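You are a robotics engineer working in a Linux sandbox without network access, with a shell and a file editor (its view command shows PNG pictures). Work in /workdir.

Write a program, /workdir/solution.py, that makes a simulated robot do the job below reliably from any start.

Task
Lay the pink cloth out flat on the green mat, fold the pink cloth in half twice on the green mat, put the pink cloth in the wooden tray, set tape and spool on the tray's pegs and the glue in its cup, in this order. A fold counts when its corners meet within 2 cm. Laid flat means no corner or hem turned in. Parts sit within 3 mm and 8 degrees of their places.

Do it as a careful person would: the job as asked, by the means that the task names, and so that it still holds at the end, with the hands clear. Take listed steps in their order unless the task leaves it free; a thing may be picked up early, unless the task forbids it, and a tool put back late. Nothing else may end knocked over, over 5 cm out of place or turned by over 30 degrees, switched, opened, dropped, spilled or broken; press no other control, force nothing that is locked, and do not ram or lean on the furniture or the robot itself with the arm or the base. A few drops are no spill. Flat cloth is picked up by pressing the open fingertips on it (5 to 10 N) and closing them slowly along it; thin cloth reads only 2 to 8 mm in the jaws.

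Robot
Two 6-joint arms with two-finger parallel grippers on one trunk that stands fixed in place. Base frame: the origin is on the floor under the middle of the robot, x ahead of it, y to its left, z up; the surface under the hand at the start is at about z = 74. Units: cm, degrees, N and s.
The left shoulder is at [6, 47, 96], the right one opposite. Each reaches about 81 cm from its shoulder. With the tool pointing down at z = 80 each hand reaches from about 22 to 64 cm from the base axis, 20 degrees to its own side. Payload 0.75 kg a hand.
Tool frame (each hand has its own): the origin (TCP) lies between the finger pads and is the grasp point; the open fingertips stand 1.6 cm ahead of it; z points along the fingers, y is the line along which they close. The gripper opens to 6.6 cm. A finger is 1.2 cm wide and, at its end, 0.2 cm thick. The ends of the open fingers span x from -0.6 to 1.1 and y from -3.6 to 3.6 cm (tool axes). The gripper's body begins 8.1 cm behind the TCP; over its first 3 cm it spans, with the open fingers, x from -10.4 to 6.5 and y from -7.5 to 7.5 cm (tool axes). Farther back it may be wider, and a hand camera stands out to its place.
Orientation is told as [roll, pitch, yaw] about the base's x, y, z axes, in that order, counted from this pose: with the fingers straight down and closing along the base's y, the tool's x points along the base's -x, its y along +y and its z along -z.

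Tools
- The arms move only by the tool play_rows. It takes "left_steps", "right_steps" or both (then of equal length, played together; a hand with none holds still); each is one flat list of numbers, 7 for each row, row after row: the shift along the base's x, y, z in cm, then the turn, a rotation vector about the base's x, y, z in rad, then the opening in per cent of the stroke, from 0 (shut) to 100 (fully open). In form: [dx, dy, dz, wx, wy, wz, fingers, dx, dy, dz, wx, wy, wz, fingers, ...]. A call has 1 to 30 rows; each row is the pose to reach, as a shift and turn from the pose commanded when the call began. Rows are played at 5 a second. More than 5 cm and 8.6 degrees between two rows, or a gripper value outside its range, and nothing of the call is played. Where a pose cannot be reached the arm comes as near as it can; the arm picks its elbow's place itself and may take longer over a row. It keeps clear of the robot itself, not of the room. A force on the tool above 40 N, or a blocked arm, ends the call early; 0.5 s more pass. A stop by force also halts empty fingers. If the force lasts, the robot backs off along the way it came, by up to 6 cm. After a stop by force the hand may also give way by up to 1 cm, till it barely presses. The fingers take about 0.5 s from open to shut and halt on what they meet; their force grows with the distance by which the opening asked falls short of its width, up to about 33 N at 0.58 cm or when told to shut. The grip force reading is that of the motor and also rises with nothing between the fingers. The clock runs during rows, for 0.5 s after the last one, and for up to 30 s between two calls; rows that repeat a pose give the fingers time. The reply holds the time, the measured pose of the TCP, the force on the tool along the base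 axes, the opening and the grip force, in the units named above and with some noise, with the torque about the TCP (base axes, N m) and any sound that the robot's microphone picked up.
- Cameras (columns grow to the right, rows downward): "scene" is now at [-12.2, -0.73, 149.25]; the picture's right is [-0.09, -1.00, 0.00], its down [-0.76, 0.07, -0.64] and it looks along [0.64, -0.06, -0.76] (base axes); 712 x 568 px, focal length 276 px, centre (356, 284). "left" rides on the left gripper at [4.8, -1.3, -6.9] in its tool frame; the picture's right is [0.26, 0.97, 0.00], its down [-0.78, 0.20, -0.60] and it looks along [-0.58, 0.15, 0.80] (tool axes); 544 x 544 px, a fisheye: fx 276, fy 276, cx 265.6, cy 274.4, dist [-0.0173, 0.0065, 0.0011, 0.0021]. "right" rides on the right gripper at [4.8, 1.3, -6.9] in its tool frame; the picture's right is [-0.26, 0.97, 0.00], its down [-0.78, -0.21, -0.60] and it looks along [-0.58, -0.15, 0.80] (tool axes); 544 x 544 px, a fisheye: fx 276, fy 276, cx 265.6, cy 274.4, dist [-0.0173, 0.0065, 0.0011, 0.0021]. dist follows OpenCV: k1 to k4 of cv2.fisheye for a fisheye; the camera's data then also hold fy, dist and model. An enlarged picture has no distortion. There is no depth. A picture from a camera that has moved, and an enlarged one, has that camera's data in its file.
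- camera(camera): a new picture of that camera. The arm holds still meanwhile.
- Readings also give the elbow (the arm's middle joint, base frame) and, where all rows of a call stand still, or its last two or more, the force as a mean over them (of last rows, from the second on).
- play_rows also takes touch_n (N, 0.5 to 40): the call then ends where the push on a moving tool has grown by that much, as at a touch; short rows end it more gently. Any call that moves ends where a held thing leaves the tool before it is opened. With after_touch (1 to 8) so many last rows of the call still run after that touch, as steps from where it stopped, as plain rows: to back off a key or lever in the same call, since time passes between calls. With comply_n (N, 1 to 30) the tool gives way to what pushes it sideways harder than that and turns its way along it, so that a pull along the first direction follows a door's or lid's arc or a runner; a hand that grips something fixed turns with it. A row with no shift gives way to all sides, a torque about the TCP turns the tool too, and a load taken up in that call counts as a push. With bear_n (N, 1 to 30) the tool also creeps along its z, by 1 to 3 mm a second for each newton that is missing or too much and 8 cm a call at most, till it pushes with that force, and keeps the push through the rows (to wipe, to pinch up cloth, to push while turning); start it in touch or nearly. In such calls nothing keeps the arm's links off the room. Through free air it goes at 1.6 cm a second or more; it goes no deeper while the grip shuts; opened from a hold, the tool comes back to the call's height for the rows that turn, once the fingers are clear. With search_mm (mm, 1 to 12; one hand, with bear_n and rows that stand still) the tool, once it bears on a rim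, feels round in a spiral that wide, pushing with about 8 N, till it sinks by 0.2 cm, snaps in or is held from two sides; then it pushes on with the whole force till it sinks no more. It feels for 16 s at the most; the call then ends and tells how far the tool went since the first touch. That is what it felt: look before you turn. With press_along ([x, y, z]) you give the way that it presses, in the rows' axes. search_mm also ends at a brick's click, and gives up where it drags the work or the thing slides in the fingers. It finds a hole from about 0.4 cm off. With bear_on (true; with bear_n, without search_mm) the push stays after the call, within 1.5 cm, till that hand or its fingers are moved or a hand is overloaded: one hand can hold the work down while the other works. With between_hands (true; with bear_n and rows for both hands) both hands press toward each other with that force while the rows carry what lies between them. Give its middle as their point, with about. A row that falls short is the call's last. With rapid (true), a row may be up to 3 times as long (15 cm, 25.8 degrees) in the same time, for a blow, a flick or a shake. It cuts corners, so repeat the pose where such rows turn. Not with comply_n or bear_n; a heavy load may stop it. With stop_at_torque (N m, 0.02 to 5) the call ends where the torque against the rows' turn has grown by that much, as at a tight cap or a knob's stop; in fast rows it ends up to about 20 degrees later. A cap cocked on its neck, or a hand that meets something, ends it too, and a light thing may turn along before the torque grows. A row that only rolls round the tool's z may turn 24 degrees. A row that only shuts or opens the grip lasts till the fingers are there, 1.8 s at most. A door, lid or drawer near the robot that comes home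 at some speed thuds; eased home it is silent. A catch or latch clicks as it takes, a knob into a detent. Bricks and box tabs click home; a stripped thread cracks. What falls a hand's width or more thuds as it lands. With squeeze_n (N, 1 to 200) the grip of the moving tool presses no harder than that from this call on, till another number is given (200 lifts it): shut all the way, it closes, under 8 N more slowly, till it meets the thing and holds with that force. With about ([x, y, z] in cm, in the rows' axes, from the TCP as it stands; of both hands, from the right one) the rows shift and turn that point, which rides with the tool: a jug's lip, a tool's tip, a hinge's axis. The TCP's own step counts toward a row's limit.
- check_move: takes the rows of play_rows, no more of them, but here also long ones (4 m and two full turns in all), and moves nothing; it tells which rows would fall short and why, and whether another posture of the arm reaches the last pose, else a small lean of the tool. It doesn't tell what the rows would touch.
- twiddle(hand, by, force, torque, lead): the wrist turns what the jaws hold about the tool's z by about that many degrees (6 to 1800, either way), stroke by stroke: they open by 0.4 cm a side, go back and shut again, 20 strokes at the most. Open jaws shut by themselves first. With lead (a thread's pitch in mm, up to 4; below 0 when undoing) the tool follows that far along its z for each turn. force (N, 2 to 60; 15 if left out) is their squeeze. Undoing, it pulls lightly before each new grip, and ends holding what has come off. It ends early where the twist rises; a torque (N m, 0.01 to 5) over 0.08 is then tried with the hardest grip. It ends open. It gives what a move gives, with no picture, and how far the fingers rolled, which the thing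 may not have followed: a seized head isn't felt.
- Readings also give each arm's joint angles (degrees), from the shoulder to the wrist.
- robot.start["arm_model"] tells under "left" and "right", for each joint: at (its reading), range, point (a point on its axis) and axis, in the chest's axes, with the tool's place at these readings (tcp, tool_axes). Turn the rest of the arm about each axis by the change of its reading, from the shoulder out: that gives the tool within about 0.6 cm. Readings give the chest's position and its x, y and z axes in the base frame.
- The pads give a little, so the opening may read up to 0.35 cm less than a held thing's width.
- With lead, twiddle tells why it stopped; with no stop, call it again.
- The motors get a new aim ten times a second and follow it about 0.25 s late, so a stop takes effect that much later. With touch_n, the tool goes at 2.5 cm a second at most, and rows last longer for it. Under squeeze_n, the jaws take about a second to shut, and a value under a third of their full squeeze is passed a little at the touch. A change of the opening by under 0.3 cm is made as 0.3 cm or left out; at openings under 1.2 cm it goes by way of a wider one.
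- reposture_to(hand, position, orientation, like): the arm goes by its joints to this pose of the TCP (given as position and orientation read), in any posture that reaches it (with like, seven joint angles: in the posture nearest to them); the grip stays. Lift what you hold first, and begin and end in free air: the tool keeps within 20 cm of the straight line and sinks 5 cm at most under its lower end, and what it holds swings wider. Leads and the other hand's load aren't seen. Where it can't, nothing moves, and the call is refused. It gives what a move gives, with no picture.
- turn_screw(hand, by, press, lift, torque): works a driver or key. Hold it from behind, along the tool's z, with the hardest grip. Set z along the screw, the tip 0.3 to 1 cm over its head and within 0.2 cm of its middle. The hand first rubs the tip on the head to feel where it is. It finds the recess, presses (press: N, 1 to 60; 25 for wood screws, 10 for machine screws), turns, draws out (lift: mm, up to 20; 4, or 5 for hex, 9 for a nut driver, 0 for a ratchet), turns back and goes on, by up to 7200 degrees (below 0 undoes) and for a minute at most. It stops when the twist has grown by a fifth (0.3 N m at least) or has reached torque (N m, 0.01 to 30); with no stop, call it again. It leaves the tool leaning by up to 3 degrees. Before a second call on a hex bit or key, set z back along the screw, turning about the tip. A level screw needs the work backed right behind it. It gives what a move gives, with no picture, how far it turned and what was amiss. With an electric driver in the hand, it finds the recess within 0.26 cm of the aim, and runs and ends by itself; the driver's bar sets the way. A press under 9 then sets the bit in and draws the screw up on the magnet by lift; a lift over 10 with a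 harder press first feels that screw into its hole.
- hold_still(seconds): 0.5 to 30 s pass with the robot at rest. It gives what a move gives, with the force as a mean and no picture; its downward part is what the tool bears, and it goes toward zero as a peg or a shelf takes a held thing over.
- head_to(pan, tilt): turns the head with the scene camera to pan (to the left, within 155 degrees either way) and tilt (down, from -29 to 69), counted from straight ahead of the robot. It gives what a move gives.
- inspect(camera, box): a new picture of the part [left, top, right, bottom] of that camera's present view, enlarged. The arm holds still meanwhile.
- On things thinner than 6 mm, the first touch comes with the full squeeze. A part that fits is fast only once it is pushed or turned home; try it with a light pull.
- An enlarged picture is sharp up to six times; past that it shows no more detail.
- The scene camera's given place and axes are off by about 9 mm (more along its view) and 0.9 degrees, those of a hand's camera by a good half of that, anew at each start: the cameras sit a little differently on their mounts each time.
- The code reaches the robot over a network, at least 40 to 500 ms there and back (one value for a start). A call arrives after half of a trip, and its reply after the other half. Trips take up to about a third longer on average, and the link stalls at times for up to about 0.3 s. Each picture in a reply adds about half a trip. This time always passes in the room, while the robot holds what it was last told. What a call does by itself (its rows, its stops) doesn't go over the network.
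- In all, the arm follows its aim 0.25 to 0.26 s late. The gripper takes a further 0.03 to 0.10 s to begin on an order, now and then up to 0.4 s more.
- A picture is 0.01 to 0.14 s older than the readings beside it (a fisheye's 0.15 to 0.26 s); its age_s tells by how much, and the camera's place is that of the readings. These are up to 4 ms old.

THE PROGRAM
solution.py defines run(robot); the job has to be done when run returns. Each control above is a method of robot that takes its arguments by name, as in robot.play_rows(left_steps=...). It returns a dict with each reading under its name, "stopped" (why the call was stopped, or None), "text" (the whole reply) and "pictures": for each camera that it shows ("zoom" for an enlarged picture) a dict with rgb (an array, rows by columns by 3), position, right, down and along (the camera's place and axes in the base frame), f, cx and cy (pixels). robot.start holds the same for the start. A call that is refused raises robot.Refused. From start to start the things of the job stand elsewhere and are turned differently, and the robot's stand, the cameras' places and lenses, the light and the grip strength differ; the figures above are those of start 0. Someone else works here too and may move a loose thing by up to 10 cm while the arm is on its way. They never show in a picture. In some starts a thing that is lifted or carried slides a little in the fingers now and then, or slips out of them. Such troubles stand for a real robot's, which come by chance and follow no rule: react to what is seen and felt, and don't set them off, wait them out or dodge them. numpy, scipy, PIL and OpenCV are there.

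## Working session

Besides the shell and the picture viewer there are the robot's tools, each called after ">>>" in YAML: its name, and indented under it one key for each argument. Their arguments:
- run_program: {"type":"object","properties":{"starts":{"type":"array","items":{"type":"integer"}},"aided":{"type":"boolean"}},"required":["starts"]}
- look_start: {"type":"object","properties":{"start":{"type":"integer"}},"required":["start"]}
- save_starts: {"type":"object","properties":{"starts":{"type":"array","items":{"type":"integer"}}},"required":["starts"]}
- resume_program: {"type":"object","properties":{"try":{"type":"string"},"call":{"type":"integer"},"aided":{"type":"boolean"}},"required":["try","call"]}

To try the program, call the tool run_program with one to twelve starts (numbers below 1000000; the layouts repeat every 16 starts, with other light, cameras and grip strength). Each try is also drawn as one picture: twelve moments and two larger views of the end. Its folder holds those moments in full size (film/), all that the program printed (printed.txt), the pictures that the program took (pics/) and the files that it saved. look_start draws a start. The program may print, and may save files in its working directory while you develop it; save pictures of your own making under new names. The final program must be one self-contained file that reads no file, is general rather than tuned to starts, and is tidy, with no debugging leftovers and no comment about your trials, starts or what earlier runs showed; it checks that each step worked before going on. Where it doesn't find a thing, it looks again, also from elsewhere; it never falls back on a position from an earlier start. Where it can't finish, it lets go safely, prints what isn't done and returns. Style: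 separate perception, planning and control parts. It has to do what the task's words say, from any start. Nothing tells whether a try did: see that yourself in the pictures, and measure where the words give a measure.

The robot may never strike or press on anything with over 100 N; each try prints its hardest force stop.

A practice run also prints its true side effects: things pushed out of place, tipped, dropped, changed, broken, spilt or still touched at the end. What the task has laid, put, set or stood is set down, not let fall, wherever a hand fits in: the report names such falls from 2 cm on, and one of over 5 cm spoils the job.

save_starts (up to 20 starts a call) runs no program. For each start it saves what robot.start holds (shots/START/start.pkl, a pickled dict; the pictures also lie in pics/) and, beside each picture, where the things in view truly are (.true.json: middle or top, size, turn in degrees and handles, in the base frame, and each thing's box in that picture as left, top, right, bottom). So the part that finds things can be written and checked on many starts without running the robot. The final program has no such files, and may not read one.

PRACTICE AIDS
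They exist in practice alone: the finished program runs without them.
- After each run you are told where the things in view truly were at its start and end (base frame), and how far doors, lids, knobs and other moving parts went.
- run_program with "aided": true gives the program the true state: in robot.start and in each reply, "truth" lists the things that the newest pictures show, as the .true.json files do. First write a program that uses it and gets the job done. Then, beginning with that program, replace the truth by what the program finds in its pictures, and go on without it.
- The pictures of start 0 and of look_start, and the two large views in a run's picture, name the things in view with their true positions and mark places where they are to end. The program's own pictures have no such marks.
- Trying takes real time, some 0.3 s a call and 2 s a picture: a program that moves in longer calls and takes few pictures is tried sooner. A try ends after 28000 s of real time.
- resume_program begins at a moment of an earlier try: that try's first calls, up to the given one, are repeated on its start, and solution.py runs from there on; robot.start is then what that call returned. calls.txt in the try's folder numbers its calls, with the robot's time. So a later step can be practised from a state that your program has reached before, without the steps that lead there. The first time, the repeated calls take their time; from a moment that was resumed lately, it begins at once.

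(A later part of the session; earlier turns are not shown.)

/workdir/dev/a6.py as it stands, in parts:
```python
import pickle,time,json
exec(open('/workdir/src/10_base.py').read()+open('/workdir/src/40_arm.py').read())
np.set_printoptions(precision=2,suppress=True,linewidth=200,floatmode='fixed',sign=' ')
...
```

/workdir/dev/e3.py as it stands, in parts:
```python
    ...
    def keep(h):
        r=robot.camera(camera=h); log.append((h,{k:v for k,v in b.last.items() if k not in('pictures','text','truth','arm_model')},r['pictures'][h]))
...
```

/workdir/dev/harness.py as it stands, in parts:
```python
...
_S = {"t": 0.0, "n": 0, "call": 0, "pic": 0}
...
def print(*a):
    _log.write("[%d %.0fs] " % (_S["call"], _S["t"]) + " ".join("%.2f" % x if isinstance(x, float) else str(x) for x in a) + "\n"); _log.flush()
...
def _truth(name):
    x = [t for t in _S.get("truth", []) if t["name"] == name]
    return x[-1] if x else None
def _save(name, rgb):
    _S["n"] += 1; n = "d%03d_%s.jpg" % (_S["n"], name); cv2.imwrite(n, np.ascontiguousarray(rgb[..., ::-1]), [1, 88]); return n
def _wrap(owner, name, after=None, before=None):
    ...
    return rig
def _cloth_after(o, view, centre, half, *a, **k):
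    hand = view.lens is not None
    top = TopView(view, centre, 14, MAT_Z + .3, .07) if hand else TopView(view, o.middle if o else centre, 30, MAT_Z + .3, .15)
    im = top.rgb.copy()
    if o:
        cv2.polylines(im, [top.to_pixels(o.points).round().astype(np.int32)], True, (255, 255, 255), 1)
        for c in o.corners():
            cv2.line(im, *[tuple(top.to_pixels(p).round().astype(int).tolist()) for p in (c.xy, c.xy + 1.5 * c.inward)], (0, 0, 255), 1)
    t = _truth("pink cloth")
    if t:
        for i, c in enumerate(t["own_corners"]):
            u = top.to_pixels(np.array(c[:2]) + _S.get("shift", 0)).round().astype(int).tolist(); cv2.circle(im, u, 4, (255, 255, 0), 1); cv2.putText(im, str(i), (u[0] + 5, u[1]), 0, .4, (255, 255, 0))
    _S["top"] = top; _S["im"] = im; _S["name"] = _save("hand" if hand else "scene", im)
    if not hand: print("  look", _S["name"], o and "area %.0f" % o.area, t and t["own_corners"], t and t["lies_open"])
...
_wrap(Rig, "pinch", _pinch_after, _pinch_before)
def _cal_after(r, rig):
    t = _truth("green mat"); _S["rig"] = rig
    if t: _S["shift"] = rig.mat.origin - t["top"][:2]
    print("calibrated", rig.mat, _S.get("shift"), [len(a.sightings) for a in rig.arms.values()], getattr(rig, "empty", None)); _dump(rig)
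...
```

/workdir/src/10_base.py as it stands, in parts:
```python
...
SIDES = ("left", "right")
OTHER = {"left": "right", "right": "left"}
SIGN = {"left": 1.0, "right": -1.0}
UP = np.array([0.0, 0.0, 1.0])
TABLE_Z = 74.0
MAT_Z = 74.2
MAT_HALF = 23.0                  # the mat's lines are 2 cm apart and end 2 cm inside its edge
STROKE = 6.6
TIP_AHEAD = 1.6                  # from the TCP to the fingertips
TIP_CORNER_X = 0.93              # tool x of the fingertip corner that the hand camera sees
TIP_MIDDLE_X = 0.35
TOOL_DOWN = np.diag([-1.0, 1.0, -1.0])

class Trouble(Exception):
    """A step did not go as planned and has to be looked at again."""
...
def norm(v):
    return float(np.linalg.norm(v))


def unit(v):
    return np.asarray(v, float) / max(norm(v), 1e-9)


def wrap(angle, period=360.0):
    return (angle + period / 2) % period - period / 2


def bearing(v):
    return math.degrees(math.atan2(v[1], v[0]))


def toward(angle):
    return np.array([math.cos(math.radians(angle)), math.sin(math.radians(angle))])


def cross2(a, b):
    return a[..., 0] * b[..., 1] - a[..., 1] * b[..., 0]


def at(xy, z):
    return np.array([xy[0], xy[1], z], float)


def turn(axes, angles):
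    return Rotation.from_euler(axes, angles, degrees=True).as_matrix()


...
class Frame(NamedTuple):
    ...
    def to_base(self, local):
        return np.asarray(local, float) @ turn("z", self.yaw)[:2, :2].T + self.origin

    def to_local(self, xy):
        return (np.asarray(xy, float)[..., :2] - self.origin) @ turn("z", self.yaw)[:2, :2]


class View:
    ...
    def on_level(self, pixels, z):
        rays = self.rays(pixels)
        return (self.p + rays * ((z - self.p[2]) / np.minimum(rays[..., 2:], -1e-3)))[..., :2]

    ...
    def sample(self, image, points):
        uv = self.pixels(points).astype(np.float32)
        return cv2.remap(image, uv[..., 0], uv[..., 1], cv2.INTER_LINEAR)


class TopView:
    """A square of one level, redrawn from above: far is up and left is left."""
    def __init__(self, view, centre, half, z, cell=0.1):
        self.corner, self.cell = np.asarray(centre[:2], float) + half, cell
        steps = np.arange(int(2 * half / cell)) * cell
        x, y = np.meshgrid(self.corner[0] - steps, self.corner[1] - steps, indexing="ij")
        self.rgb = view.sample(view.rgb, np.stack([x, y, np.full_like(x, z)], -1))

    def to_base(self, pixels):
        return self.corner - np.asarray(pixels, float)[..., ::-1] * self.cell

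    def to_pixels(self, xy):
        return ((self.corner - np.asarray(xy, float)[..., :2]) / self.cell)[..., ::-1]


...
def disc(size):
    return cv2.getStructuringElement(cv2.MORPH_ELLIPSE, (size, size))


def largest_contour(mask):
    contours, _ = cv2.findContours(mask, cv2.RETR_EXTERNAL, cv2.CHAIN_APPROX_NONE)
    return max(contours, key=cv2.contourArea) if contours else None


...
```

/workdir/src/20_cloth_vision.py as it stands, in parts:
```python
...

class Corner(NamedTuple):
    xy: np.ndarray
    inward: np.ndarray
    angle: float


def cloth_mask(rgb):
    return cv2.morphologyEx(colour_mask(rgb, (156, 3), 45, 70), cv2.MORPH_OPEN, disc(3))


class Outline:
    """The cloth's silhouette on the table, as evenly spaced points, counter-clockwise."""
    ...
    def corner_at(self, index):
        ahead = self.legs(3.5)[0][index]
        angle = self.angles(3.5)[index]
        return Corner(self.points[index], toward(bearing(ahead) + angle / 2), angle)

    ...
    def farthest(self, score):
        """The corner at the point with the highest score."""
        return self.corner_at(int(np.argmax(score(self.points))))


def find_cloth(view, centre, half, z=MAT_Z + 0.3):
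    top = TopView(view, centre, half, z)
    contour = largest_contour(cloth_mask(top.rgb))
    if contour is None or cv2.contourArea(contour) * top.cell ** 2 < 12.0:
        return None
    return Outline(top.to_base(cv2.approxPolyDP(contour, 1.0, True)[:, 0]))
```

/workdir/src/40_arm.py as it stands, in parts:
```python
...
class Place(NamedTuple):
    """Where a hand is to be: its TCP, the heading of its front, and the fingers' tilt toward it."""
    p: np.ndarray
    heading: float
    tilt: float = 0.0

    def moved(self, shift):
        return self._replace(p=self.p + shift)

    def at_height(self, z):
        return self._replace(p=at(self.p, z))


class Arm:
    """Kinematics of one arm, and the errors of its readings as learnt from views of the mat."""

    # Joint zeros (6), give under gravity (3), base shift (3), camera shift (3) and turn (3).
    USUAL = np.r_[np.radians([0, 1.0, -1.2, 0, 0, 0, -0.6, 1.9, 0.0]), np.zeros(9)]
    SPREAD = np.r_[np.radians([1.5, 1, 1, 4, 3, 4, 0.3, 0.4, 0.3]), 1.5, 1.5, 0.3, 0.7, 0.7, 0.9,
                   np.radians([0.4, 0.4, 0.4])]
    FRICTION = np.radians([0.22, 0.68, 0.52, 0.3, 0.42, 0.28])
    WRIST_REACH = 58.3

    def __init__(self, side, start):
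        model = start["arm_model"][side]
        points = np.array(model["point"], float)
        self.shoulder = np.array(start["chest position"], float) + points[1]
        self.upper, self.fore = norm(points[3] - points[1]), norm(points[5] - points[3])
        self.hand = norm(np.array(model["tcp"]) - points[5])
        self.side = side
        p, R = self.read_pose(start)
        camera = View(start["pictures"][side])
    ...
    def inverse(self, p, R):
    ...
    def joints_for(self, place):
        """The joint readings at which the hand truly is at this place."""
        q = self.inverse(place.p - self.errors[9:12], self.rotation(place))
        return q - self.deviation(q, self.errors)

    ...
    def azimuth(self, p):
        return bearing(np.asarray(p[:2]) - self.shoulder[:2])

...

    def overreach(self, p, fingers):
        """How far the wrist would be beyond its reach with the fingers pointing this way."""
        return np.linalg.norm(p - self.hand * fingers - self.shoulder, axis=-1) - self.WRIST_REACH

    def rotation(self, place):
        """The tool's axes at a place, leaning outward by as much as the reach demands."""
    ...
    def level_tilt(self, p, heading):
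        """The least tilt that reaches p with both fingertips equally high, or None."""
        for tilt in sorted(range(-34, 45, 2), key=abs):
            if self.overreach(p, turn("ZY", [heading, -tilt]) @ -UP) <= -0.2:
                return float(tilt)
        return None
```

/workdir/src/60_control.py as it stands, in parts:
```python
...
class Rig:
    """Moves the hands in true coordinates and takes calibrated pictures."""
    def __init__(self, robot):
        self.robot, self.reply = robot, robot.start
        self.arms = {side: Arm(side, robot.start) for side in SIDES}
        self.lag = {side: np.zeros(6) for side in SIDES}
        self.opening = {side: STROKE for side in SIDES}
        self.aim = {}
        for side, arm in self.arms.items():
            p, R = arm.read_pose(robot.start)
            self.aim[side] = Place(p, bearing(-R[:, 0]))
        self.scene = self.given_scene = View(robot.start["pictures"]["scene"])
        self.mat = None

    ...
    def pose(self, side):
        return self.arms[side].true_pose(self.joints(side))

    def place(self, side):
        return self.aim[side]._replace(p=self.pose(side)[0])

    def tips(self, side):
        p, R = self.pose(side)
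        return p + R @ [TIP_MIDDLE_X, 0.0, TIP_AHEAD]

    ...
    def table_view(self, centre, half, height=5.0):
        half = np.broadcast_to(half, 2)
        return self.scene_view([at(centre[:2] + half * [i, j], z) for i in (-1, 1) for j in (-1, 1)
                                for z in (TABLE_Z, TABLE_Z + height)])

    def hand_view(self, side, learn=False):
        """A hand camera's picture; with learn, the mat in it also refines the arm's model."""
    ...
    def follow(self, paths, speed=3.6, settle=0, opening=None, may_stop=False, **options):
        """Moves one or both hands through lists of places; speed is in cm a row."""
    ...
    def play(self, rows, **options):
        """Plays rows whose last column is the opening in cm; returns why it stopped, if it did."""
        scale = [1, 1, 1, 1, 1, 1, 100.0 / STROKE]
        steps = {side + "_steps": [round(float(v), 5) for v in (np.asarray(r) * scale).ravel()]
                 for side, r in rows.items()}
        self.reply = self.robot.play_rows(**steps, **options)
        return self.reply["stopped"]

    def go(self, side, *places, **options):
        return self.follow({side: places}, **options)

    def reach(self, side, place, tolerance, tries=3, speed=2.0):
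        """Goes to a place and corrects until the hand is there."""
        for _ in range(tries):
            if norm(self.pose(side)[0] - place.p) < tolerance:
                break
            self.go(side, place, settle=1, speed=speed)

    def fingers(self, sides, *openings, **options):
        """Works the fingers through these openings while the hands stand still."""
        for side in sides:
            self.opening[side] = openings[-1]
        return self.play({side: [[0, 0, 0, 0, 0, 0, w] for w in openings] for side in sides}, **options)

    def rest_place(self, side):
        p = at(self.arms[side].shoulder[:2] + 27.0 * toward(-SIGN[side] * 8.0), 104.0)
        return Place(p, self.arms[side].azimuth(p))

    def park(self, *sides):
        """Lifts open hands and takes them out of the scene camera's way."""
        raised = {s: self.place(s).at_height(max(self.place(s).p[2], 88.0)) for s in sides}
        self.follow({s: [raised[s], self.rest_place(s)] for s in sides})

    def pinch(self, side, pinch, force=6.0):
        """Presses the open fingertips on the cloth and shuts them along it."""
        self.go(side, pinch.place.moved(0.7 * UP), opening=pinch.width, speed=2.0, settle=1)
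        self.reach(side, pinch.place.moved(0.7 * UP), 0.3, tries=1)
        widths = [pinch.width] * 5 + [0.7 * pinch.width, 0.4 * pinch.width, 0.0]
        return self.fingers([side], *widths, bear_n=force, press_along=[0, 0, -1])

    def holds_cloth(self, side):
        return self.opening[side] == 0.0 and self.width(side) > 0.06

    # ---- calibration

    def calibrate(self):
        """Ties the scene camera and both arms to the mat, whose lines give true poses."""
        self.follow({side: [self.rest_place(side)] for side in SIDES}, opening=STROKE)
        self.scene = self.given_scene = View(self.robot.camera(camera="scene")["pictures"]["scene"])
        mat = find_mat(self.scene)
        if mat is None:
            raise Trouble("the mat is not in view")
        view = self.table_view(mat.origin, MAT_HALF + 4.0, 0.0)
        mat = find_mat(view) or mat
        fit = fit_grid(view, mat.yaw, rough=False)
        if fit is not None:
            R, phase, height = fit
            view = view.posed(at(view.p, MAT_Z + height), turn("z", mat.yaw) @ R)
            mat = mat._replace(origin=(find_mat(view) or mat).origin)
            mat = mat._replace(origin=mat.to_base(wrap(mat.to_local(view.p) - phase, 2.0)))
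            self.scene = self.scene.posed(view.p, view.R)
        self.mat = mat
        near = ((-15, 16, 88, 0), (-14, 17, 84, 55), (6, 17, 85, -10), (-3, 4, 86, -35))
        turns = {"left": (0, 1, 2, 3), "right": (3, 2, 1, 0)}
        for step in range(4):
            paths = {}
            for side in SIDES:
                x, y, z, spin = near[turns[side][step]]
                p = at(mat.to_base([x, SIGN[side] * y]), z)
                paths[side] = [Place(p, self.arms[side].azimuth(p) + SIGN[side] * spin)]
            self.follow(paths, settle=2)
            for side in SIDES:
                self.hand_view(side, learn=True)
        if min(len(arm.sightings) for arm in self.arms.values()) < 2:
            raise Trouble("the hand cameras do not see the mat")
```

View /tmp/m.png

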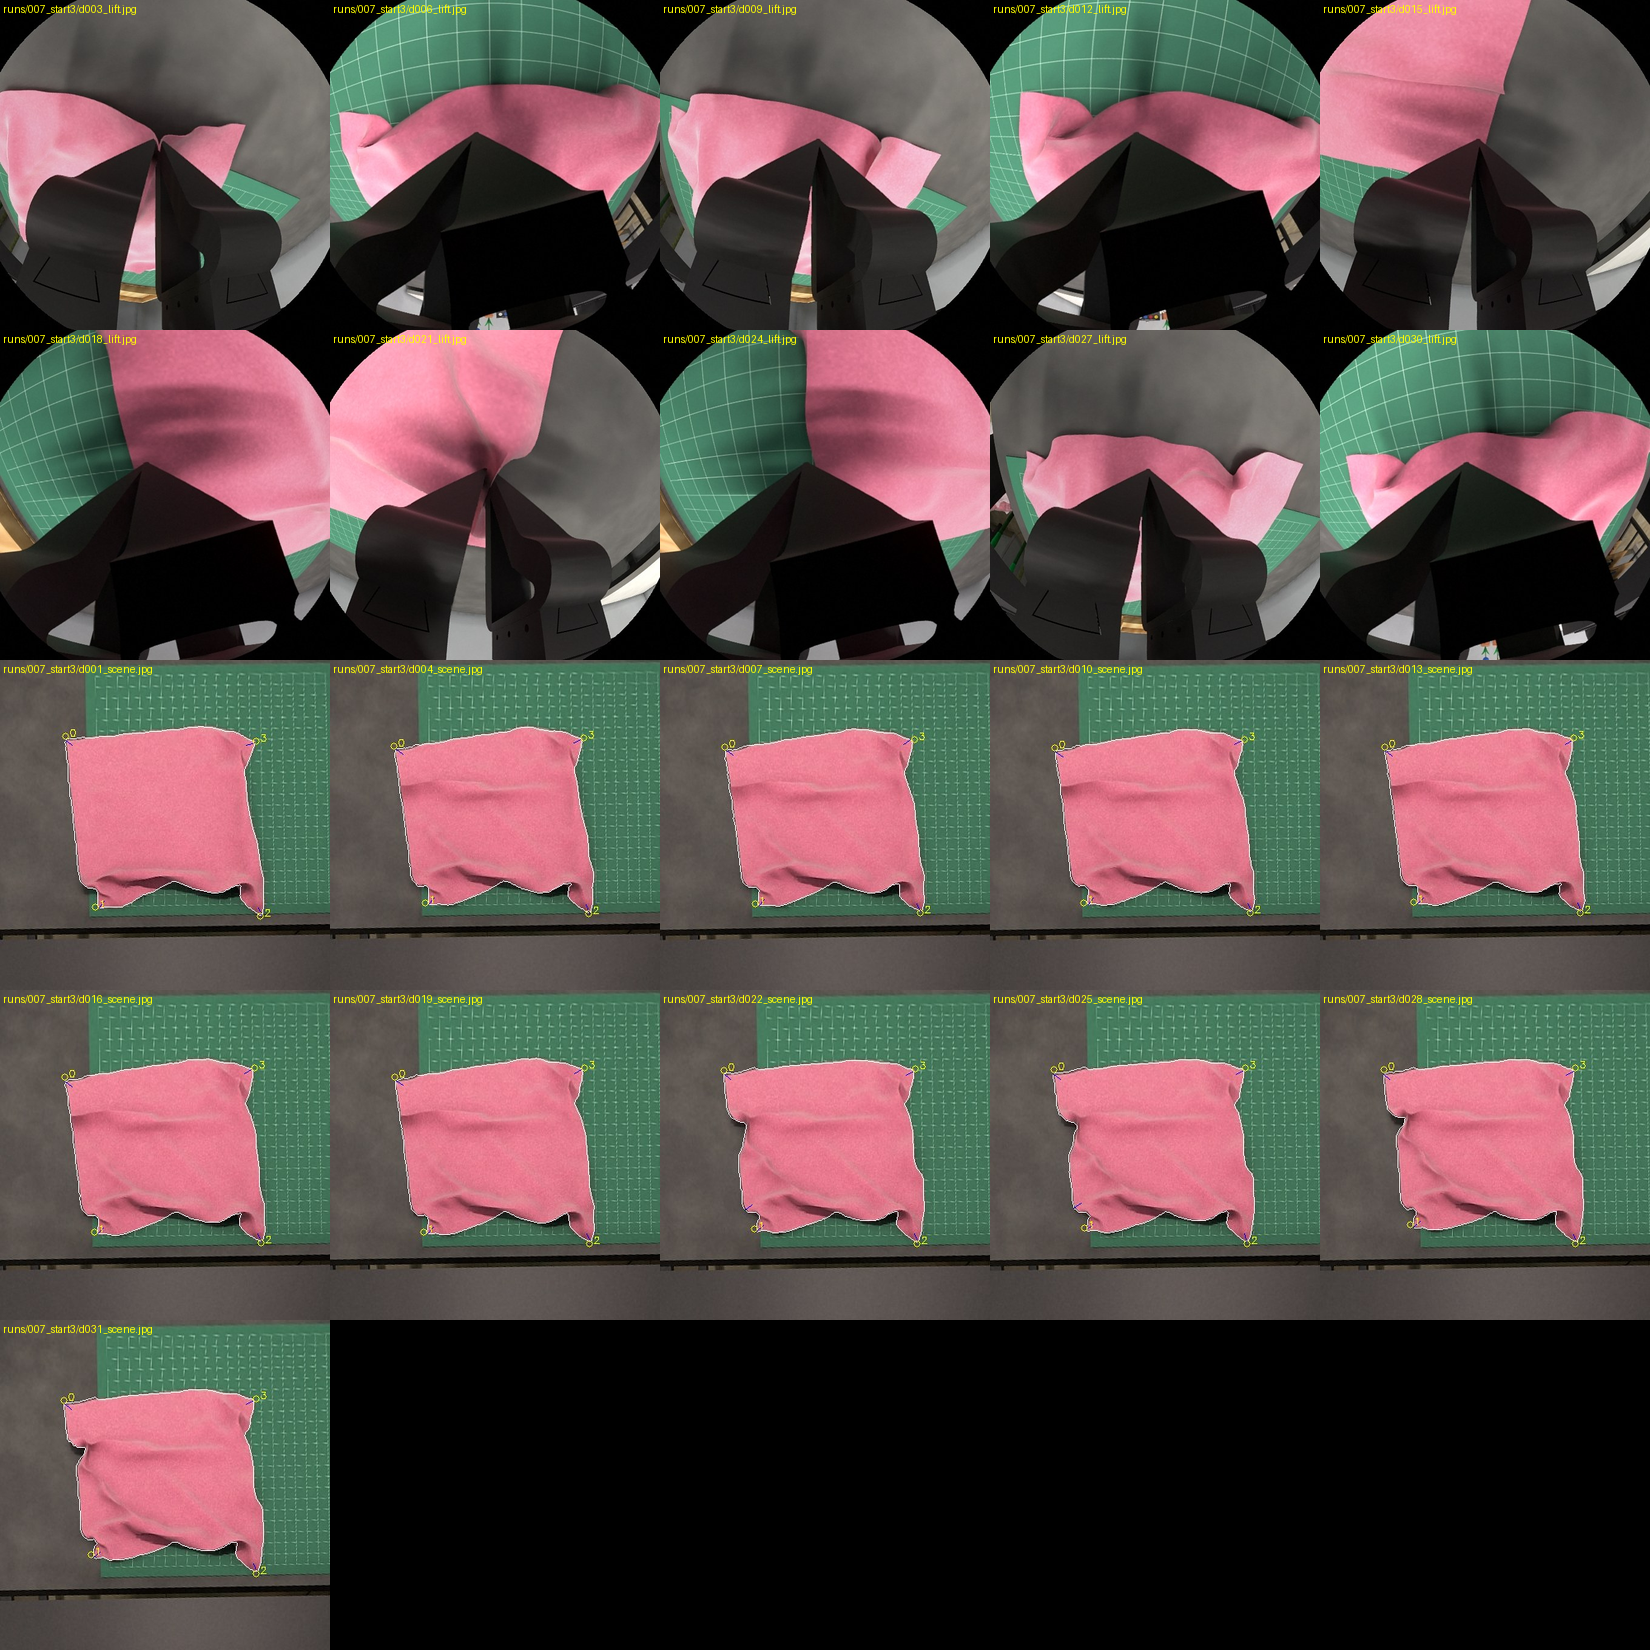

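```bash
cd /workdir; mkdir -p old && cp -r src old/src_v1 && python3 - <<'E'
import re
def sub(path, a, b, n=1):
    s=open(path).read(); assert a in s, (path,a); open(path,'w').write(s.replace(a,b) if n==0 else s.replace(a,b,n))
sub('src/10_base.py','''TIP_AHEAD = 1.6                  # from the TCP to the fingertips
TIP_CORNER_X = 0.93              # tool x of the fingertip corner that the hand camera sees
TIP_MIDDLE_X = 0.35
''','''TIP_AHEAD = 1.6                  # from the TCP to the fingertips
TIP_CORNER_X = 0.93              # tool x of the fingertip corner that the hand camera sees
TIPS = np.array([0.35, 0.0, TIP_AHEAD])
''')
sub('src/10_base.py','STROKE = 6.6\n','CLOTH = 35.0                     # the side of the square cloth\nSTROKE = 6.6\n')
sub('src/40_arm.py','''its TCP, the heading of its front, and the fingers' tilt toward it."""''','''its fingertips, the heading of its front, and the fingers' tilt toward it."""''')
sub('src/40_arm.py','''        q = self.inverse(place.p - self.errors[9:12], self.rotation(place))
''','''        R = self.rotation(place)
        q = self.inverse(place.p - R @ TIPS - self.errors[9:12], R)
''')
sub('src/40_arm.py','''p - self.hand * fingers - self.shoulder''','''p - (self.hand + TIP_AHEAD) * fingers - self.errors[9:12] - self.shoulder''')
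sub('src/40_arm.py','''        return np.linalg.norm(p - (self.hand + TIP_AHEAD) * fingers - self.errors[9:12] - self.shoulder, axis=-1) - self.WRIST_REACH''','''        wrist = p - (self.hand + TIP_AHEAD) * fingers - self.errors[9:12]
        return np.linalg.norm(wrist - self.shoulder, axis=-1) - self.WRIST_REACH''')
sub('src/40_arm.py','''    def overreach(''','''    def allowed(self, place):
        """The place with the nearest heading that the wrist's last joint can take."""
        spin = np.clip(self.spin(place.p, place.heading), -self.MOST_SPIN, self.MOST_SPIN)
        return place._replace(heading=self.azimuth(place.p) + spin)

    def overreach(''')
sub('src/40_arm.py','    WRIST_REACH = 58.3\n','    WRIST_REACH = 58.3\n    MOST_SPIN = 145.0\n')
sub('src/60_control.py','''            self.aim[side] = Place(p, bearing(-R[:, 0]))
''','''            self.aim[side] = Place(p + R @ TIPS, bearing(-R[:, 0]))
''')
sub('src/60_control.py','''        self.aim = {}
''','''        self.empty = {side: 0.0 for side in SIDES}
        self.aim = {}
''')
sub('src/60_control.py','''self.aim[side]._replace(p=self.pose(side)[0])''','''self.aim[side]._replace(p=self.tips(side))''')
sub('src/60_control.py','''p + R @ [TIP_MIDDLE_X, 0.0, TIP_AHEAD]''','''p + R @ TIPS''')
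sub('src/60_control.py','''norm(self.pose(side)[0] - place.p) < tolerance''','''norm(self.tips(side) - place.p) < tolerance''')
sub('src/60_control.py','toward(-SIGN[side] * 8.0), 104.0)','toward(-SIGN[side] * 8.0), 102.0)')
sub('src/60_control.py','max(self.place(s).p[2], 88.0)','max(self.tips(s)[2], 86.0)')
sub('src/60_control.py','((-15, 16, 88, 0), (-14, 17, 84, 55), (6, 17, 85, -10), (-3, 4, 86, -35))','((-15, 16, 86, 0), (-14, 17, 82, 55), (6, 17, 83, -10), (-3, 4, 84, -35))')
sub('src/60_control.py','''        self.follow({side: [self.rest_place(side)] for side in SIDES}, opening=STROKE)
''','''        self.follow({side: [self.rest_place(side)] for side in SIDES}, opening=0.0, settle=3)
        self.empty = {side: self.width(side) for side in SIDES}
''')
sub('src/60_control.py','''            self.follow(paths, settle=2)
''','''            self.follow(paths, opening=STROKE, settle=2)
''')
s=open('src/60_control.py').read()
i=s.index('    def pinch(self'); j=s.index('    # ---- calibration')
s=s[:i]+'''    def look_closely(self, spots):
        """Pictures of the hand cameras, each from where it sees its spot clear of the fingers."""
        paths = {}
        for side, spot in spots.items():
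            above = spot.moved(self.arms[side].rotation(spot.moved(9.0 * UP)) @ [-3.5, 0.0, -9.5])
            now = self.place(side)
            level = max(above.p[2], TABLE_Z + 12.0)
            paths[side] = [now.at_height(max(now.p[2], level)), above.at_height(level + 1.0), above]
        self.follow(paths, opening=STROKE, settle=2)
        return {side: self.hand_view(side, learn=True) for side in spots}

    def clear_of_fingers(self, side, view, points):
        """Which points a hand's camera sees well, on its own side of the fingertips."""
        p, R = self.pose(side)
        normal = np.cross(R[:, 1], p + R @ [TIP_CORNER_X + 0.4, 0.0, TIP_AHEAD] - view.p)
        rays = points - view.p
        ahead = rays @ view.R[:, 2] / np.linalg.norm(rays, axis=-1)
        return (rays @ normal * (normal @ R[:, 0]) > 0) & (ahead > math.cos(0.92))

    def press(self, sides, force, *openings):
        """Presses the fingertips on the table, and then works the fingers through these openings."""
        rows = {s: [[0, 0, 0, 0, 0, 0, w] for w in [self.opening[s]] * 12 + list(openings)] for s in sides}
        self.opening.update({s: rows[s][-1][6] for s in sides})
        return self.play(rows, bear_n=force, press_along=[0, 0, -1])

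    def pinch(self, pinches, force=6.0):
        """Presses the open fingertips on the cloth and shuts them along it."""
        width = max(pinch.width for pinch in pinches.values())
        above = {side: pinch.place.moved(0.6 * UP) for side, pinch in pinches.items()}
        self.follow({s: [p.moved(4.0 * UP), p] for s, p in above.items()}, opening=width, speed=2.0, settle=1)
        for side, place in above.items():
            self.reach(side, place, 0.4, tries=1)
        self.press(list(pinches), force, width / 2, 0.0)

    def holds(self, side):
        return self.opening[side] == 0.0 and self.width(side) > self.empty[side] + 0.06

'''+s[j:]
open('src/60_control.py','w').write(s)
s=open('src/20_cloth_vision.py').read()
i=s.index('def find_cloth')
s=s[:i]+'''def trace(top, mask):
    contour = largest_contour(mask)
    if contour is None or cv2.contourArea(contour) * top.cell ** 2 < 40.0:
        return None
    return Outline(top.to_base(cv2.approxPolyDP(contour, 1.0, True)[:, 0]))


def find_cloth(view, centre, half):
    top = TopView(view, centre, half, CLOTH_Z)
    return trace(top, cloth_mask(top.rgb))


def refine_cloth(outline, view, sees):
    """The outline, redrawn from a closer view at those points that this view sees."""
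    top = TopView(view, outline.middle, 36.0, CLOTH_Z)
    known = cv2.fillPoly(np.zeros(top.rgb.shape[:2], np.uint8), [top.to_pixels(outline.points).round().astype(int)], 1)
    return trace(top, cv2.morphologyEx(np.where(sees(top.points), cloth_mask(top.rgb), known), cv2.MORPH_OPEN, disc(3)))


class Hem(NamedTuple):
    """Two corners that look like the ends of one hem; the cloth lies to the left of the way between them."""
    first: Corner
    second: Corner
    doubt: float


def find_hems(outline):
    hems = []
    for first, second in itertools.permutations(outline.corners(), 2):
        chord = second.xy - first.xy
        outside = cross2(outline.points - first.xy, unit(chord)).max()
        slants = (wrap(bearing(first.inward) - bearing(chord) - 45.0),
                  wrap(bearing(second.inward) - bearing(chord) - 135.0))
        inside = -outline.depth(first.xy + chord / 2)
        if CLOTH - 7.0 < norm(chord) < CLOTH + 2.0 and max(outside, inside) < 4.5 and max(np.abs(slants)) < 45.0:
            doubt = (abs(norm(chord) - CLOTH) + outside + max(inside, 0.0) + sum(np.abs(slants)) / 15.0
                     + (abs(first.angle - 90.0) + abs(second.angle - 90.0)) / 15.0)
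            hems.append(Hem(first, second, doubt))
    return sorted(hems, key=lambda hem: hem.doubt)


class Sheet:
    """An outline taken as a rectangle that lies square to the mat."""
    DIAGONALS = np.array([[1, 1], [-1, 1], [-1, -1], [1, -1]])

    def __init__(self, outline, mat):
        self.outline = outline
        local = mat.to_local(outline.points)
        ends = [int(np.argmax(local @ way)) for way in self.DIAGONALS]
        self.corners = [outline.corner_at(i) for i in ends]      # far left, near left, near right, far right
        points = outline.points[ends]
        chords = np.roll(points, -1, 0) - points
        self.sides = np.linalg.norm(chords, axis=1)
        self.diagonals = np.linalg.norm(points[:2] - points[2:], axis=1)
        hems = np.split(np.roll(outline.points, -ends[0], 0), (np.array(ends[1:]) - ends[0]) % len(local))
        self.dents = np.array([cross2(unit(c), h - p).max(initial=0.0) for c, h, p in zip(chords, hems, points)])
        self.margin = MAT_HALF - np.abs(local).max()
        self.cover = outline.area / CLOTH ** 2

    def is_flat(self):
        return (self.cover > 0.94 and self.sides.min() > CLOTH - 2.0 and self.dents.max() < 1.8
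                and self.diagonals.min() > CLOTH * math.sqrt(2) - 2.2 and self.margin > 0.0)
'''
s=s.replace('''class Corner(NamedTuple):''','''CLOTH_Z = MAT_Z + 0.3


class Corner(NamedTuple):''')
open('src/20_cloth_vision.py','w').write(s)
sub('src/10_base.py','''        self.rgb = view.sample(view.rgb, np.stack([x, y, np.full_like(x, z)], -1))
''','''        self.points = np.stack([x, y, np.full_like(x, z)], -1)
        self.rgb = view.sample(view.rgb, self.points)
''')
E
cat > src/50_plan.py <<'E'


# ======================================================================== planning

PINCH_WIDTH = 6.0
ALONG_HEMS = (0, 20, -20, 45, -45, 180, 135, -135, 90, -90)
ACROSS_EDGE = (90, -90, 70, -70, 110, -110)


class Pinch(NamedTuple):
    """Fingertips pressed on the cloth round a point; swing is the heading less the cloth's direction."""
    place: Place
    middle: np.ndarray
    width: float
    swing: float

    def contacts(self):
        across = toward(self.place.heading + 90.0) * self.width / 2
        return np.array([self.middle + across, self.middle - across])


def pinch_at(arm, middle, heading, swing=0.0, width=PINCH_WIDTH):
    """The pinch whose fingertips' lowest edge is at this point, or None if it is out of reach."""
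    tilt = arm.level_tilt(at(middle, MAT_Z + 3.0), heading)
    if tilt is None or abs(arm.spin(middle, heading)) > Arm.MOST_SPIN:
        return None
    edge = turn("ZY", [heading, -tilt]) @ TOOL_DOWN @ [0.55 * np.clip(tilt / 6.0, -1.0, 1.0), 0.0, 0.0]
    return Pinch(Place(at(middle, MAT_Z) - edge, heading, tilt), middle, width, swing)


def plan_pinch(arm, corner, swings=ALONG_HEMS):
    """The best pinch next to a corner, or None.

    The fingers close across the corner's bisector with both tips on the cloth, or along it
    with the outer tip just off the cloth.
    """
    half_angle = math.radians(np.clip(corner.angle, 70.0, 140.0) / 2)
    options = []
    for rank, swing in enumerate(swings):
        across = abs(math.cos(math.radians(swing))) * PINCH_WIDTH / 2
        along = abs(math.sin(math.radians(swing))) * PINCH_WIDTH / 2
        inset = -0.7 if swings is ACROSS_EDGE else across / math.tan(half_angle) + 0.7 / math.sin(half_angle)
        pinch = pinch_at(arm, corner.xy + corner.inward * (along + inset), bearing(corner.inward) + swing, swing)
        if pinch:
            options.append((6.0 * rank + abs(pinch.place.tilt), rank, pinch))
    return min(options)[2] if options else None


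def heap_corners(outline, arm):
    """Corners of a heap that this arm can pinch; sharp ones that stand out come first."""
    corners = [c for c in outline.corners(150.0) if plan_pinch(arm, c)]
    return sorted(corners, key=lambda c: abs(c.angle - 80.0) + 0.4 * abs(arm.spin(c.xy, bearing(c.inward)))
                  - 5.0 * norm(c.xy - outline.middle))


def shoulders(outline, grip):
    """Where the folds that run from a held corner meet the far hems: one point each side of the trail."""
    points = outline.points - grip
    length = np.linalg.norm(points, axis=1)
    aside = cross2(unit(points[length.argmax()]), points)
    usable = (length > 23.0) & (length < CLOTH + 1.0)
    ends = [int(np.argmax(np.where(usable, sign * aside + 0.12 * length, -99.0))) for sign in (1, -1)]
    return [outline.corner_at(i) for i in sorted(ends, key=lambda i: -abs(aside[i]))]


def trailing_corners(outline, grip, other):
    """Corners of a cloth laid down from two hands; those next to the first hand's corner come first."""
    along = unit(other - grip)
    depth = np.abs(cross2(along, outline.points - grip))

    def rank(corner):
        offset = corner.xy - grip
        return (-abs(cross2(along, offset)) + 0.35 * (offset @ along) + max(corner.angle - 100.0, 0.0) / 15.0
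                + 2.0 * max(norm(offset) - CLOTH - 1.0, 0.0))

    corners = [c for c in outline.corners(155.0) if norm(c.xy - grip) > 21.0
               and abs(cross2(along, c.xy - grip)) > 0.6 * depth.max()]
    return sorted(corners, key=rank)


def share_hem(hem, arms):
    """Which hand takes which end of a hem, and the bearing of the cloth from it; None if out of reach."""
    way = bearing(hem.second.xy - hem.first.xy)
    ends = dict(zip(SIDES, (hem.first, hem.second) if way < 0 else (hem.second, hem.first)))
    if abs(abs(way) - 90.0) > 60.0 or not all(plan_pinch(arms[side], end) for side, end in ends.items()):
        return None
    return ends, (0.0 if way < 0 else 180.0)


def spread_middle(mat):
    """Where on the mat the open cloth is best within both arms' reach."""
    room = MAT_HALF - CLOTH / 2 - 2.0
    return mat.to_base(np.clip(mat.to_local([42.5, 0.0]), -room, room))
E
cat > src/70_spread.py <<'E'


# ======================================================================== the job: cloth

class ClothHands:
    """Finds the cloth, pinches it up, carries it between the hands and lets go of it."""

    def __init__(self, rig):
        self.rig = rig
        self.grips = {}

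    def holding(self):
        return [side for side in self.grips if self.rig.holds(side)]

    def look(self):
        for half in ((27.0, 48.0), (40.0, 75.0)):
            outline = find_cloth(self.rig.table_view(np.array([47.0, 12.0]), half), (47.0, 5.0), 60.0)
            if outline is not None:
                return outline
            self.rig.park(*[side for side in SIDES if side not in self.holding()])
        raise Trouble("the cloth is not in view")

    def release(self, *sides, park=True):
        for side in sides:
            self.grips.pop(side, None)
        if sides:
            self.rig.fingers(sides, PINCH_WIDTH)
            if park:
                self.rig.park(*sides)

    def confirm(self, outline, corners, pinches):
        """The corners as the hands' own cameras see them; a corner that is not there is left out."""
        rig, found = self.rig, {}
        views = rig.look_closely({s: pinches[s].place._replace(p=at(c.xy + c.inward, MAT_Z))
                                  for s, c in corners.items()})
        for side, corner in corners.items():
            close = refine_cloth(outline, views[side], lambda p: rig.clear_of_fingers(side, views[side], p))
            if close is None:
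                continue
            options = close.corners(160.0)
            if corner.angle > 125.0:
                options.append(close.farthest(lambda p: -np.linalg.norm(p - corner.xy, axis=1)))
            options = [c for c in options if norm(c.xy - corner.xy) < 4.0 and c.inward @ corner.inward > 0.6]
            if options:
                found[side] = min(options, key=lambda c: norm(c.xy - corner.xy) + c.angle / 20.0)
        return found

    def take(self, outline, corners, swings=ALONG_HEMS):
        """Pinches up these corners, one a hand; tells whether all of them are held."""
        rig = self.rig
        pinches = {side: plan_pinch(rig.arms[side], corner, swings) for side, corner in corners.items()}
        if not all(pinches.values()):
            return False
        found = self.confirm(outline, corners, pinches)
        if len(found) < len(corners):
            return False
        pinches = {side: plan_pinch(rig.arms[side], found[side], swings) or pinches[side] for side in corners}
        rig.pinch(pinches)
        rig.follow({side: [rig.place(side).moved(3.0 * UP)] for side in pinches}, speed=1.5, may_stop=True)
        self.grips.update(pinches)
        return all(rig.holds(side) for side in pinches)

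    def span(self):
        return norm(self.rig.tips("left") - self.rig.tips("right"))

    def pair(self, middle, span, z, body, way=90.0):
        """Both hands' places, along this way about a middle, with the cloth leaving toward body."""
        places = {}
        for side in SIDES:
            out = SIGN[side] * toward(way)
            heading = bearing(toward(body + way - 90.0) - out) + self.grips[side].swing
            places[side] = self.rig.arms[side].allowed(Place(at(middle + out * span / 2, z), heading))
        return places

    def follow_pairs(self, *pairs, **options):
        self.rig.follow({side: [pair[side] for pair in pairs] for side in SIDES}, **options)

    def stretch(self):
        """Draws the hands apart until the cloth between them is taut; returns their distance."""
        for side in ("left", "right", "left", "right", "left", "right"):
            before = self.span()
            self.rig.fingers([side], *[0.0] * 14, bear_n=2.0, press_along=[0, SIGN[side], 0])
            if len(self.holding()) < 2 or self.span() > CLOTH * math.sqrt(2):
                raise Trouble("the cloth slipped from a hand")
            if self.span() - before < 2.0:
                break
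        return self.span()


class Spreader(ClothHands):
    """Opens the cloth out by hanging it from corners and laying it down as a trail."""
    HANG_Z = MAT_Z + CLOTH + 3.0
    LOW_Z = MAT_Z + 2.0

    def __init__(self, rig):
        super().__init__(rig)
        self.keeper = "left"         # the hand that most likely holds a true corner
        self.body = None             # the way to lay the cloth when a whole hem is held
        self.misses = 0

    def run(self):
        self.rig.park(*SIDES)
        for _ in range(30):
            held = self.holding()
            try:
                if len(held) == 2:
                    self.lay_from_both()
                elif held:
                    self.lay_from_one(held[0])
                elif self.lies_flat_or_take_up():
                    return
            except Trouble as trouble:
                print("spreading:", trouble)
                self.release(*[side for side in SIDES if side not in self.holding()])
        raise Trouble("the cloth does not lie flat")

    def take_one_of(self, side, outline, corners, styles):
        """Tries the corner and the style whose turn it is; after a miss the hand is taken away."""
        options = [(c, s) for c in corners for s in styles if plan_pinch(self.rig.arms[side], c, s)]
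        if options:
            corner, swings = options[self.misses % len(options)]
            if self.take(outline, {side: corner}, swings):
                self.misses = 0
                return True
        self.misses += 1
        self.release(side)
        return False

    def lies_flat_or_take_up(self):
        rig, outline = self.rig, self.look()
        if Sheet(outline, rig.mat).is_flat():
            return True
        shares = [share_hem(hem, rig.arms) for hem in find_hems(outline) if outline.area > 0.4 * CLOTH ** 2]
        shares = [share for share in shares if share]
        if shares and self.misses < 3:
            ends, self.body = shares[0]
            if self.take(outline, ends):
                self.misses = 0
                return False
            self.misses += 1
            self.release(*SIDES)
        else:
            side = "left" if outline.middle[1] > 0 else "right"
            self.take_one_of(side, outline, heap_corners(outline, rig.arms[side]), [ALONG_HEMS])
        return False

    def lay_from_one(self, side):
        """Lays the cloth as a trail; the free hand takes its tip or, under a true corner, its side."""
        rig, picker, sign = self.rig, OTHER[side], SIGN[side]
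        self.body = None
        top, low = np.array([28.0, -sign * 12.0, 121.0]), np.array([62.0, sign * 20.0, self.LOW_Z + 1.0])
        heading = bearing(top - low) + self.grips[side].swing
        top, low = (rig.arms[side].allowed(Place(p, heading)) for p in (top, low))
        rig.go(side, rig.place(side).at_height(max(rig.tips(side)[2], 100.0)), top, settle=3)
        rig.go(side, low, speed=3.0)
        for _ in range(3):
            outline, grip = self.look(), rig.tips(side)[:2]
            tip = outline.farthest(lambda p: np.linalg.norm(p - grip, axis=1))
            length = norm(tip.xy - grip)
            if length > CLOTH + 3.0:
                self.keeper = side
                taken = self.take_one_of(picker, outline, shoulders(outline, grip), [ACROSS_EDGE])
            else:
                self.keeper = picker
                if length < 24.0:
                    self.release(side)
                    self.misses = 0
                taken = self.take_one_of(picker, outline, [tip], [ALONG_HEMS, ACROSS_EDGE])
            if taken or not rig.holds(side):
                return
        self.release(side)

    def hang(self, middle, body):
        """Lifts the cloth between both hands and draws it taut; returns the span to keep."""
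        rig = self.rig
        left, right = rig.tips("left")[:2], rig.tips("right")[:2]
        start, way, span = (left + right) / 2, bearing(left - right), self.span() - 1.0
        steps = [self.pair(start + u * (middle - start), span, MAT_Z + 12.0 + u * (self.HANG_Z - MAT_Z - 12.0),
                           body, way + u * wrap(90.0 - way)) for u in (0.35, 0.7, 1.0)]
        self.follow_pairs({side: rig.place(side).moved(8.0 * UP) for side in SIDES}, *steps, settle=1)
        return self.stretch() - 0.5

    def lay(self, span, body, start, end):
        """Lowers the hanging cloth along a slope, so that it trails behind the hands."""
        way = 90.0 + self.rig.mat.yaw
        self.follow_pairs(self.pair(start, span, self.HANG_Z, body, way), settle=4)
        self.follow_pairs(self.pair(end + 4.0 * unit(start - end), span, self.LOW_Z + 2.0, body, way),
                          self.pair(end, span, self.LOW_Z, body, way), speed=2.5)

    def lay_from_both(self):
        if self.body is not None:
            return self.lay_flat()
        rig, keeper, picker = self.rig, self.keeper, OTHER[self.keeper]
        y = 2.0 - SIGN[keeper] * 3.0
        span = self.hang(np.array([32.0, y]), 180.0)
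        self.lay(span, 180.0, np.array([26.0, y]), np.array([64.0, y]))
        outline, grip, other = self.look(), rig.tips(keeper)[:2], rig.tips(picker)[:2]
        trailing = [hem for hem in find_hems(outline) if max(hem.first.xy[0], hem.second.xy[0]) < grip[0] - 18.0]
        if any(share_hem(hem, rig.arms) for hem in trailing):
            return self.release(*SIDES)
        if span > CLOTH + 3.0:
            return self.release(picker)
        self.release(picker, park=False)
        for _ in range(3):
            if self.take_one_of(picker, outline, trailing_corners(outline, grip, other), [ALONG_HEMS, ACROSS_EDGE]):
                self.keeper = picker
                return None
            outline = self.look()
        return None

    def lay_flat(self):
        """Lays the cloth from one whole hem onto its place on the mat."""
        rig, body = self.rig, self.body
        middle, trail = spread_middle(rig.mat), toward(body + rig.mat.yaw)
        self.body = None
        span = self.hang(middle, body)
        end = middle - trail * (CLOTH / 2 - 2.5)
        start = end + trail * 38.0
        self.lay(span, body, np.array([max(start[0], 25.0), start[1]]), end)
        self.follow_pairs(self.pair(end - 0.5 * trail, span, MAT_Z + 0.8, body, 90.0 + rig.mat.yaw), speed=1.0)
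        rig.press(SIDES, 3.0, PINCH_WIDTH)
        self.release(*SIDES)
E
python3 - <<'E'
s=open('/workdir/dev/harness.py').read()
i=s.index('def _cloth_after'); j=s.index('def _cal_after')
s=s[:i]+'''def _draw(o, view, centre, hand):
    top = TopView(view, centre, 14, MAT_Z + .3, .07) if hand else TopView(view, o.middle if o else centre, 30, MAT_Z + .3, .15)
    im = top.rgb.copy()
    if o:
        cv2.polylines(im, [top.to_pixels(o.points).round().astype(np.int32)], True, (255, 255, 255), 1)
        for c in o.corners():
            cv2.line(im, *[tuple(top.to_pixels(p).round().astype(int).tolist()) for p in (c.xy, c.xy + 1.5 * c.inward)], (0, 0, 255), 1)
    t = _truth("pink cloth")
    if t:
        for i, c in enumerate(t["own_corners"]):
            u = top.to_pixels(np.array(c[:2]) + _S.get("shift", 0)).round().astype(int).tolist(); cv2.circle(im, u, 4, (255, 255, 0), 1); cv2.putText(im, str(i), (u[0] + 5, u[1]), 0, .4, (255, 255, 0))
    name = _save("hand" if hand else "scene", im); _S["ims"] = (_S.get("ims", []) + [(top, im, name)])[-3:]; _S["name"] = name
    if not hand: print("  look", name, o and "cover %.2f" % (o.area / CLOTH ** 2), t and t["own_corners"], t and t["lies_open"])
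_wrap(globals(), "find_cloth", lambda o, view, centre, *a, **k: _draw(o, view, centre, view.lens is not None))
_wrap(globals(), "refine_cloth", lambda o, old, view, *a, **k: _draw(o, view, view.on_level(np.array([272., 150.]), MAT_Z), True))
def _pinch_before(rig, pinches, *a, **k):
    for top, im, name in _S.get("ims", [])[-len(pinches) - 1:]:
        for pinch in pinches.values():
            for c in pinch.contacts(): cv2.circle(im, top.to_pixels(c).round().astype(int).tolist(), 3, (0, 255, 255), -1)
        cv2.imwrite(name, np.ascontiguousarray(im[..., ::-1]))
def _pinch_after(r, rig, pinches, *a, **k):
    for side, pinch in pinches.items():
        p, R = rig.pose(side)
        print("  pinch", side, pinch.middle, "head %.0f tilt %.0f" % pinch.place[1:], "swing", pinch.swing, "err", rig.tips(side) - pinch.place.p, "roll %.1f" % math.degrees(R[2, 1]), "w", rig.width(side), "F", rig.reply[side + "_wrist_force"])
_wrap(Rig, "pinch", _pinch_after, _pinch_before)
'''+s[j:]
open('/workdir/dev/harness.py','w').write(s)
E
cat > dev/hooks.py <<'E'
_wrap(ClothHands, "take", lambda r, w, o, corners, *a, **k: print("  take", [(s, c.xy, round(c.angle)) for s, c in corners.items()], "->", r, [w.rig.width(s) for s in SIDES]))
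def _fingers_after(r, rig, sides, *o, **k):
    if "bear_n" in k: print("   pull", sides, "span %.1f" % norm(rig.tips("left") - rig.tips("right")), [rig.reply[s + "_wrist_force"] for s in SIDES], [rig.width(s) for s in SIDES])
_wrap(Rig, "fingers", _fingers_after)
for _n in ("lay_from_one", "lay_from_both", "lay_flat"): _wrap(Spreader, _n, None, lambda w, *a, _n=_n: print(_n.upper(), a, w.keeper))
_wrap(Sheet, "is_flat", lambda r, s: print("  flat?", r, "cover %.3f" % s.cover, "sides", s.sides, "diag", s.diagonals, "dents", s.dents, "margin %.1f" % s.margin, "hems", [round(h.doubt, 1) for h in find_hems(s.outline)]))
def _limit(w, *a):
    _S["lays"] = _S.get("lays", 0) + 1
    if _S["lays"] > 2: raise SystemError("enough")
def _time_limit(*a, **k):
    if _S["t"] > _S.get("limit", 300): raise SystemError("time")
_wrap(Spreader, "lay_flat", None, _limit)
_wrap(Spreader, "lay_from_one", None, _time_limit); _wrap(Spreader, "lay_from_both", None, _time_limit)
E
cat > dev/r1.py <<'E'
def run(robot):
    rig=Rig(robot); rig.calibrate(); Spreader(rig).run()
E
cat > dev/build.sh <<'E'
#!/bin/bash
cd /workdir; cat src/*.py dev/$1.py dev/harness.py > solution.py; python3 -m py_compile solution.py; python3 -m pyflakes solution.py 2>/dev/null | head
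E
chmod +x dev/build.sh; dev/build.sh r1
```

```text
(no output)
```

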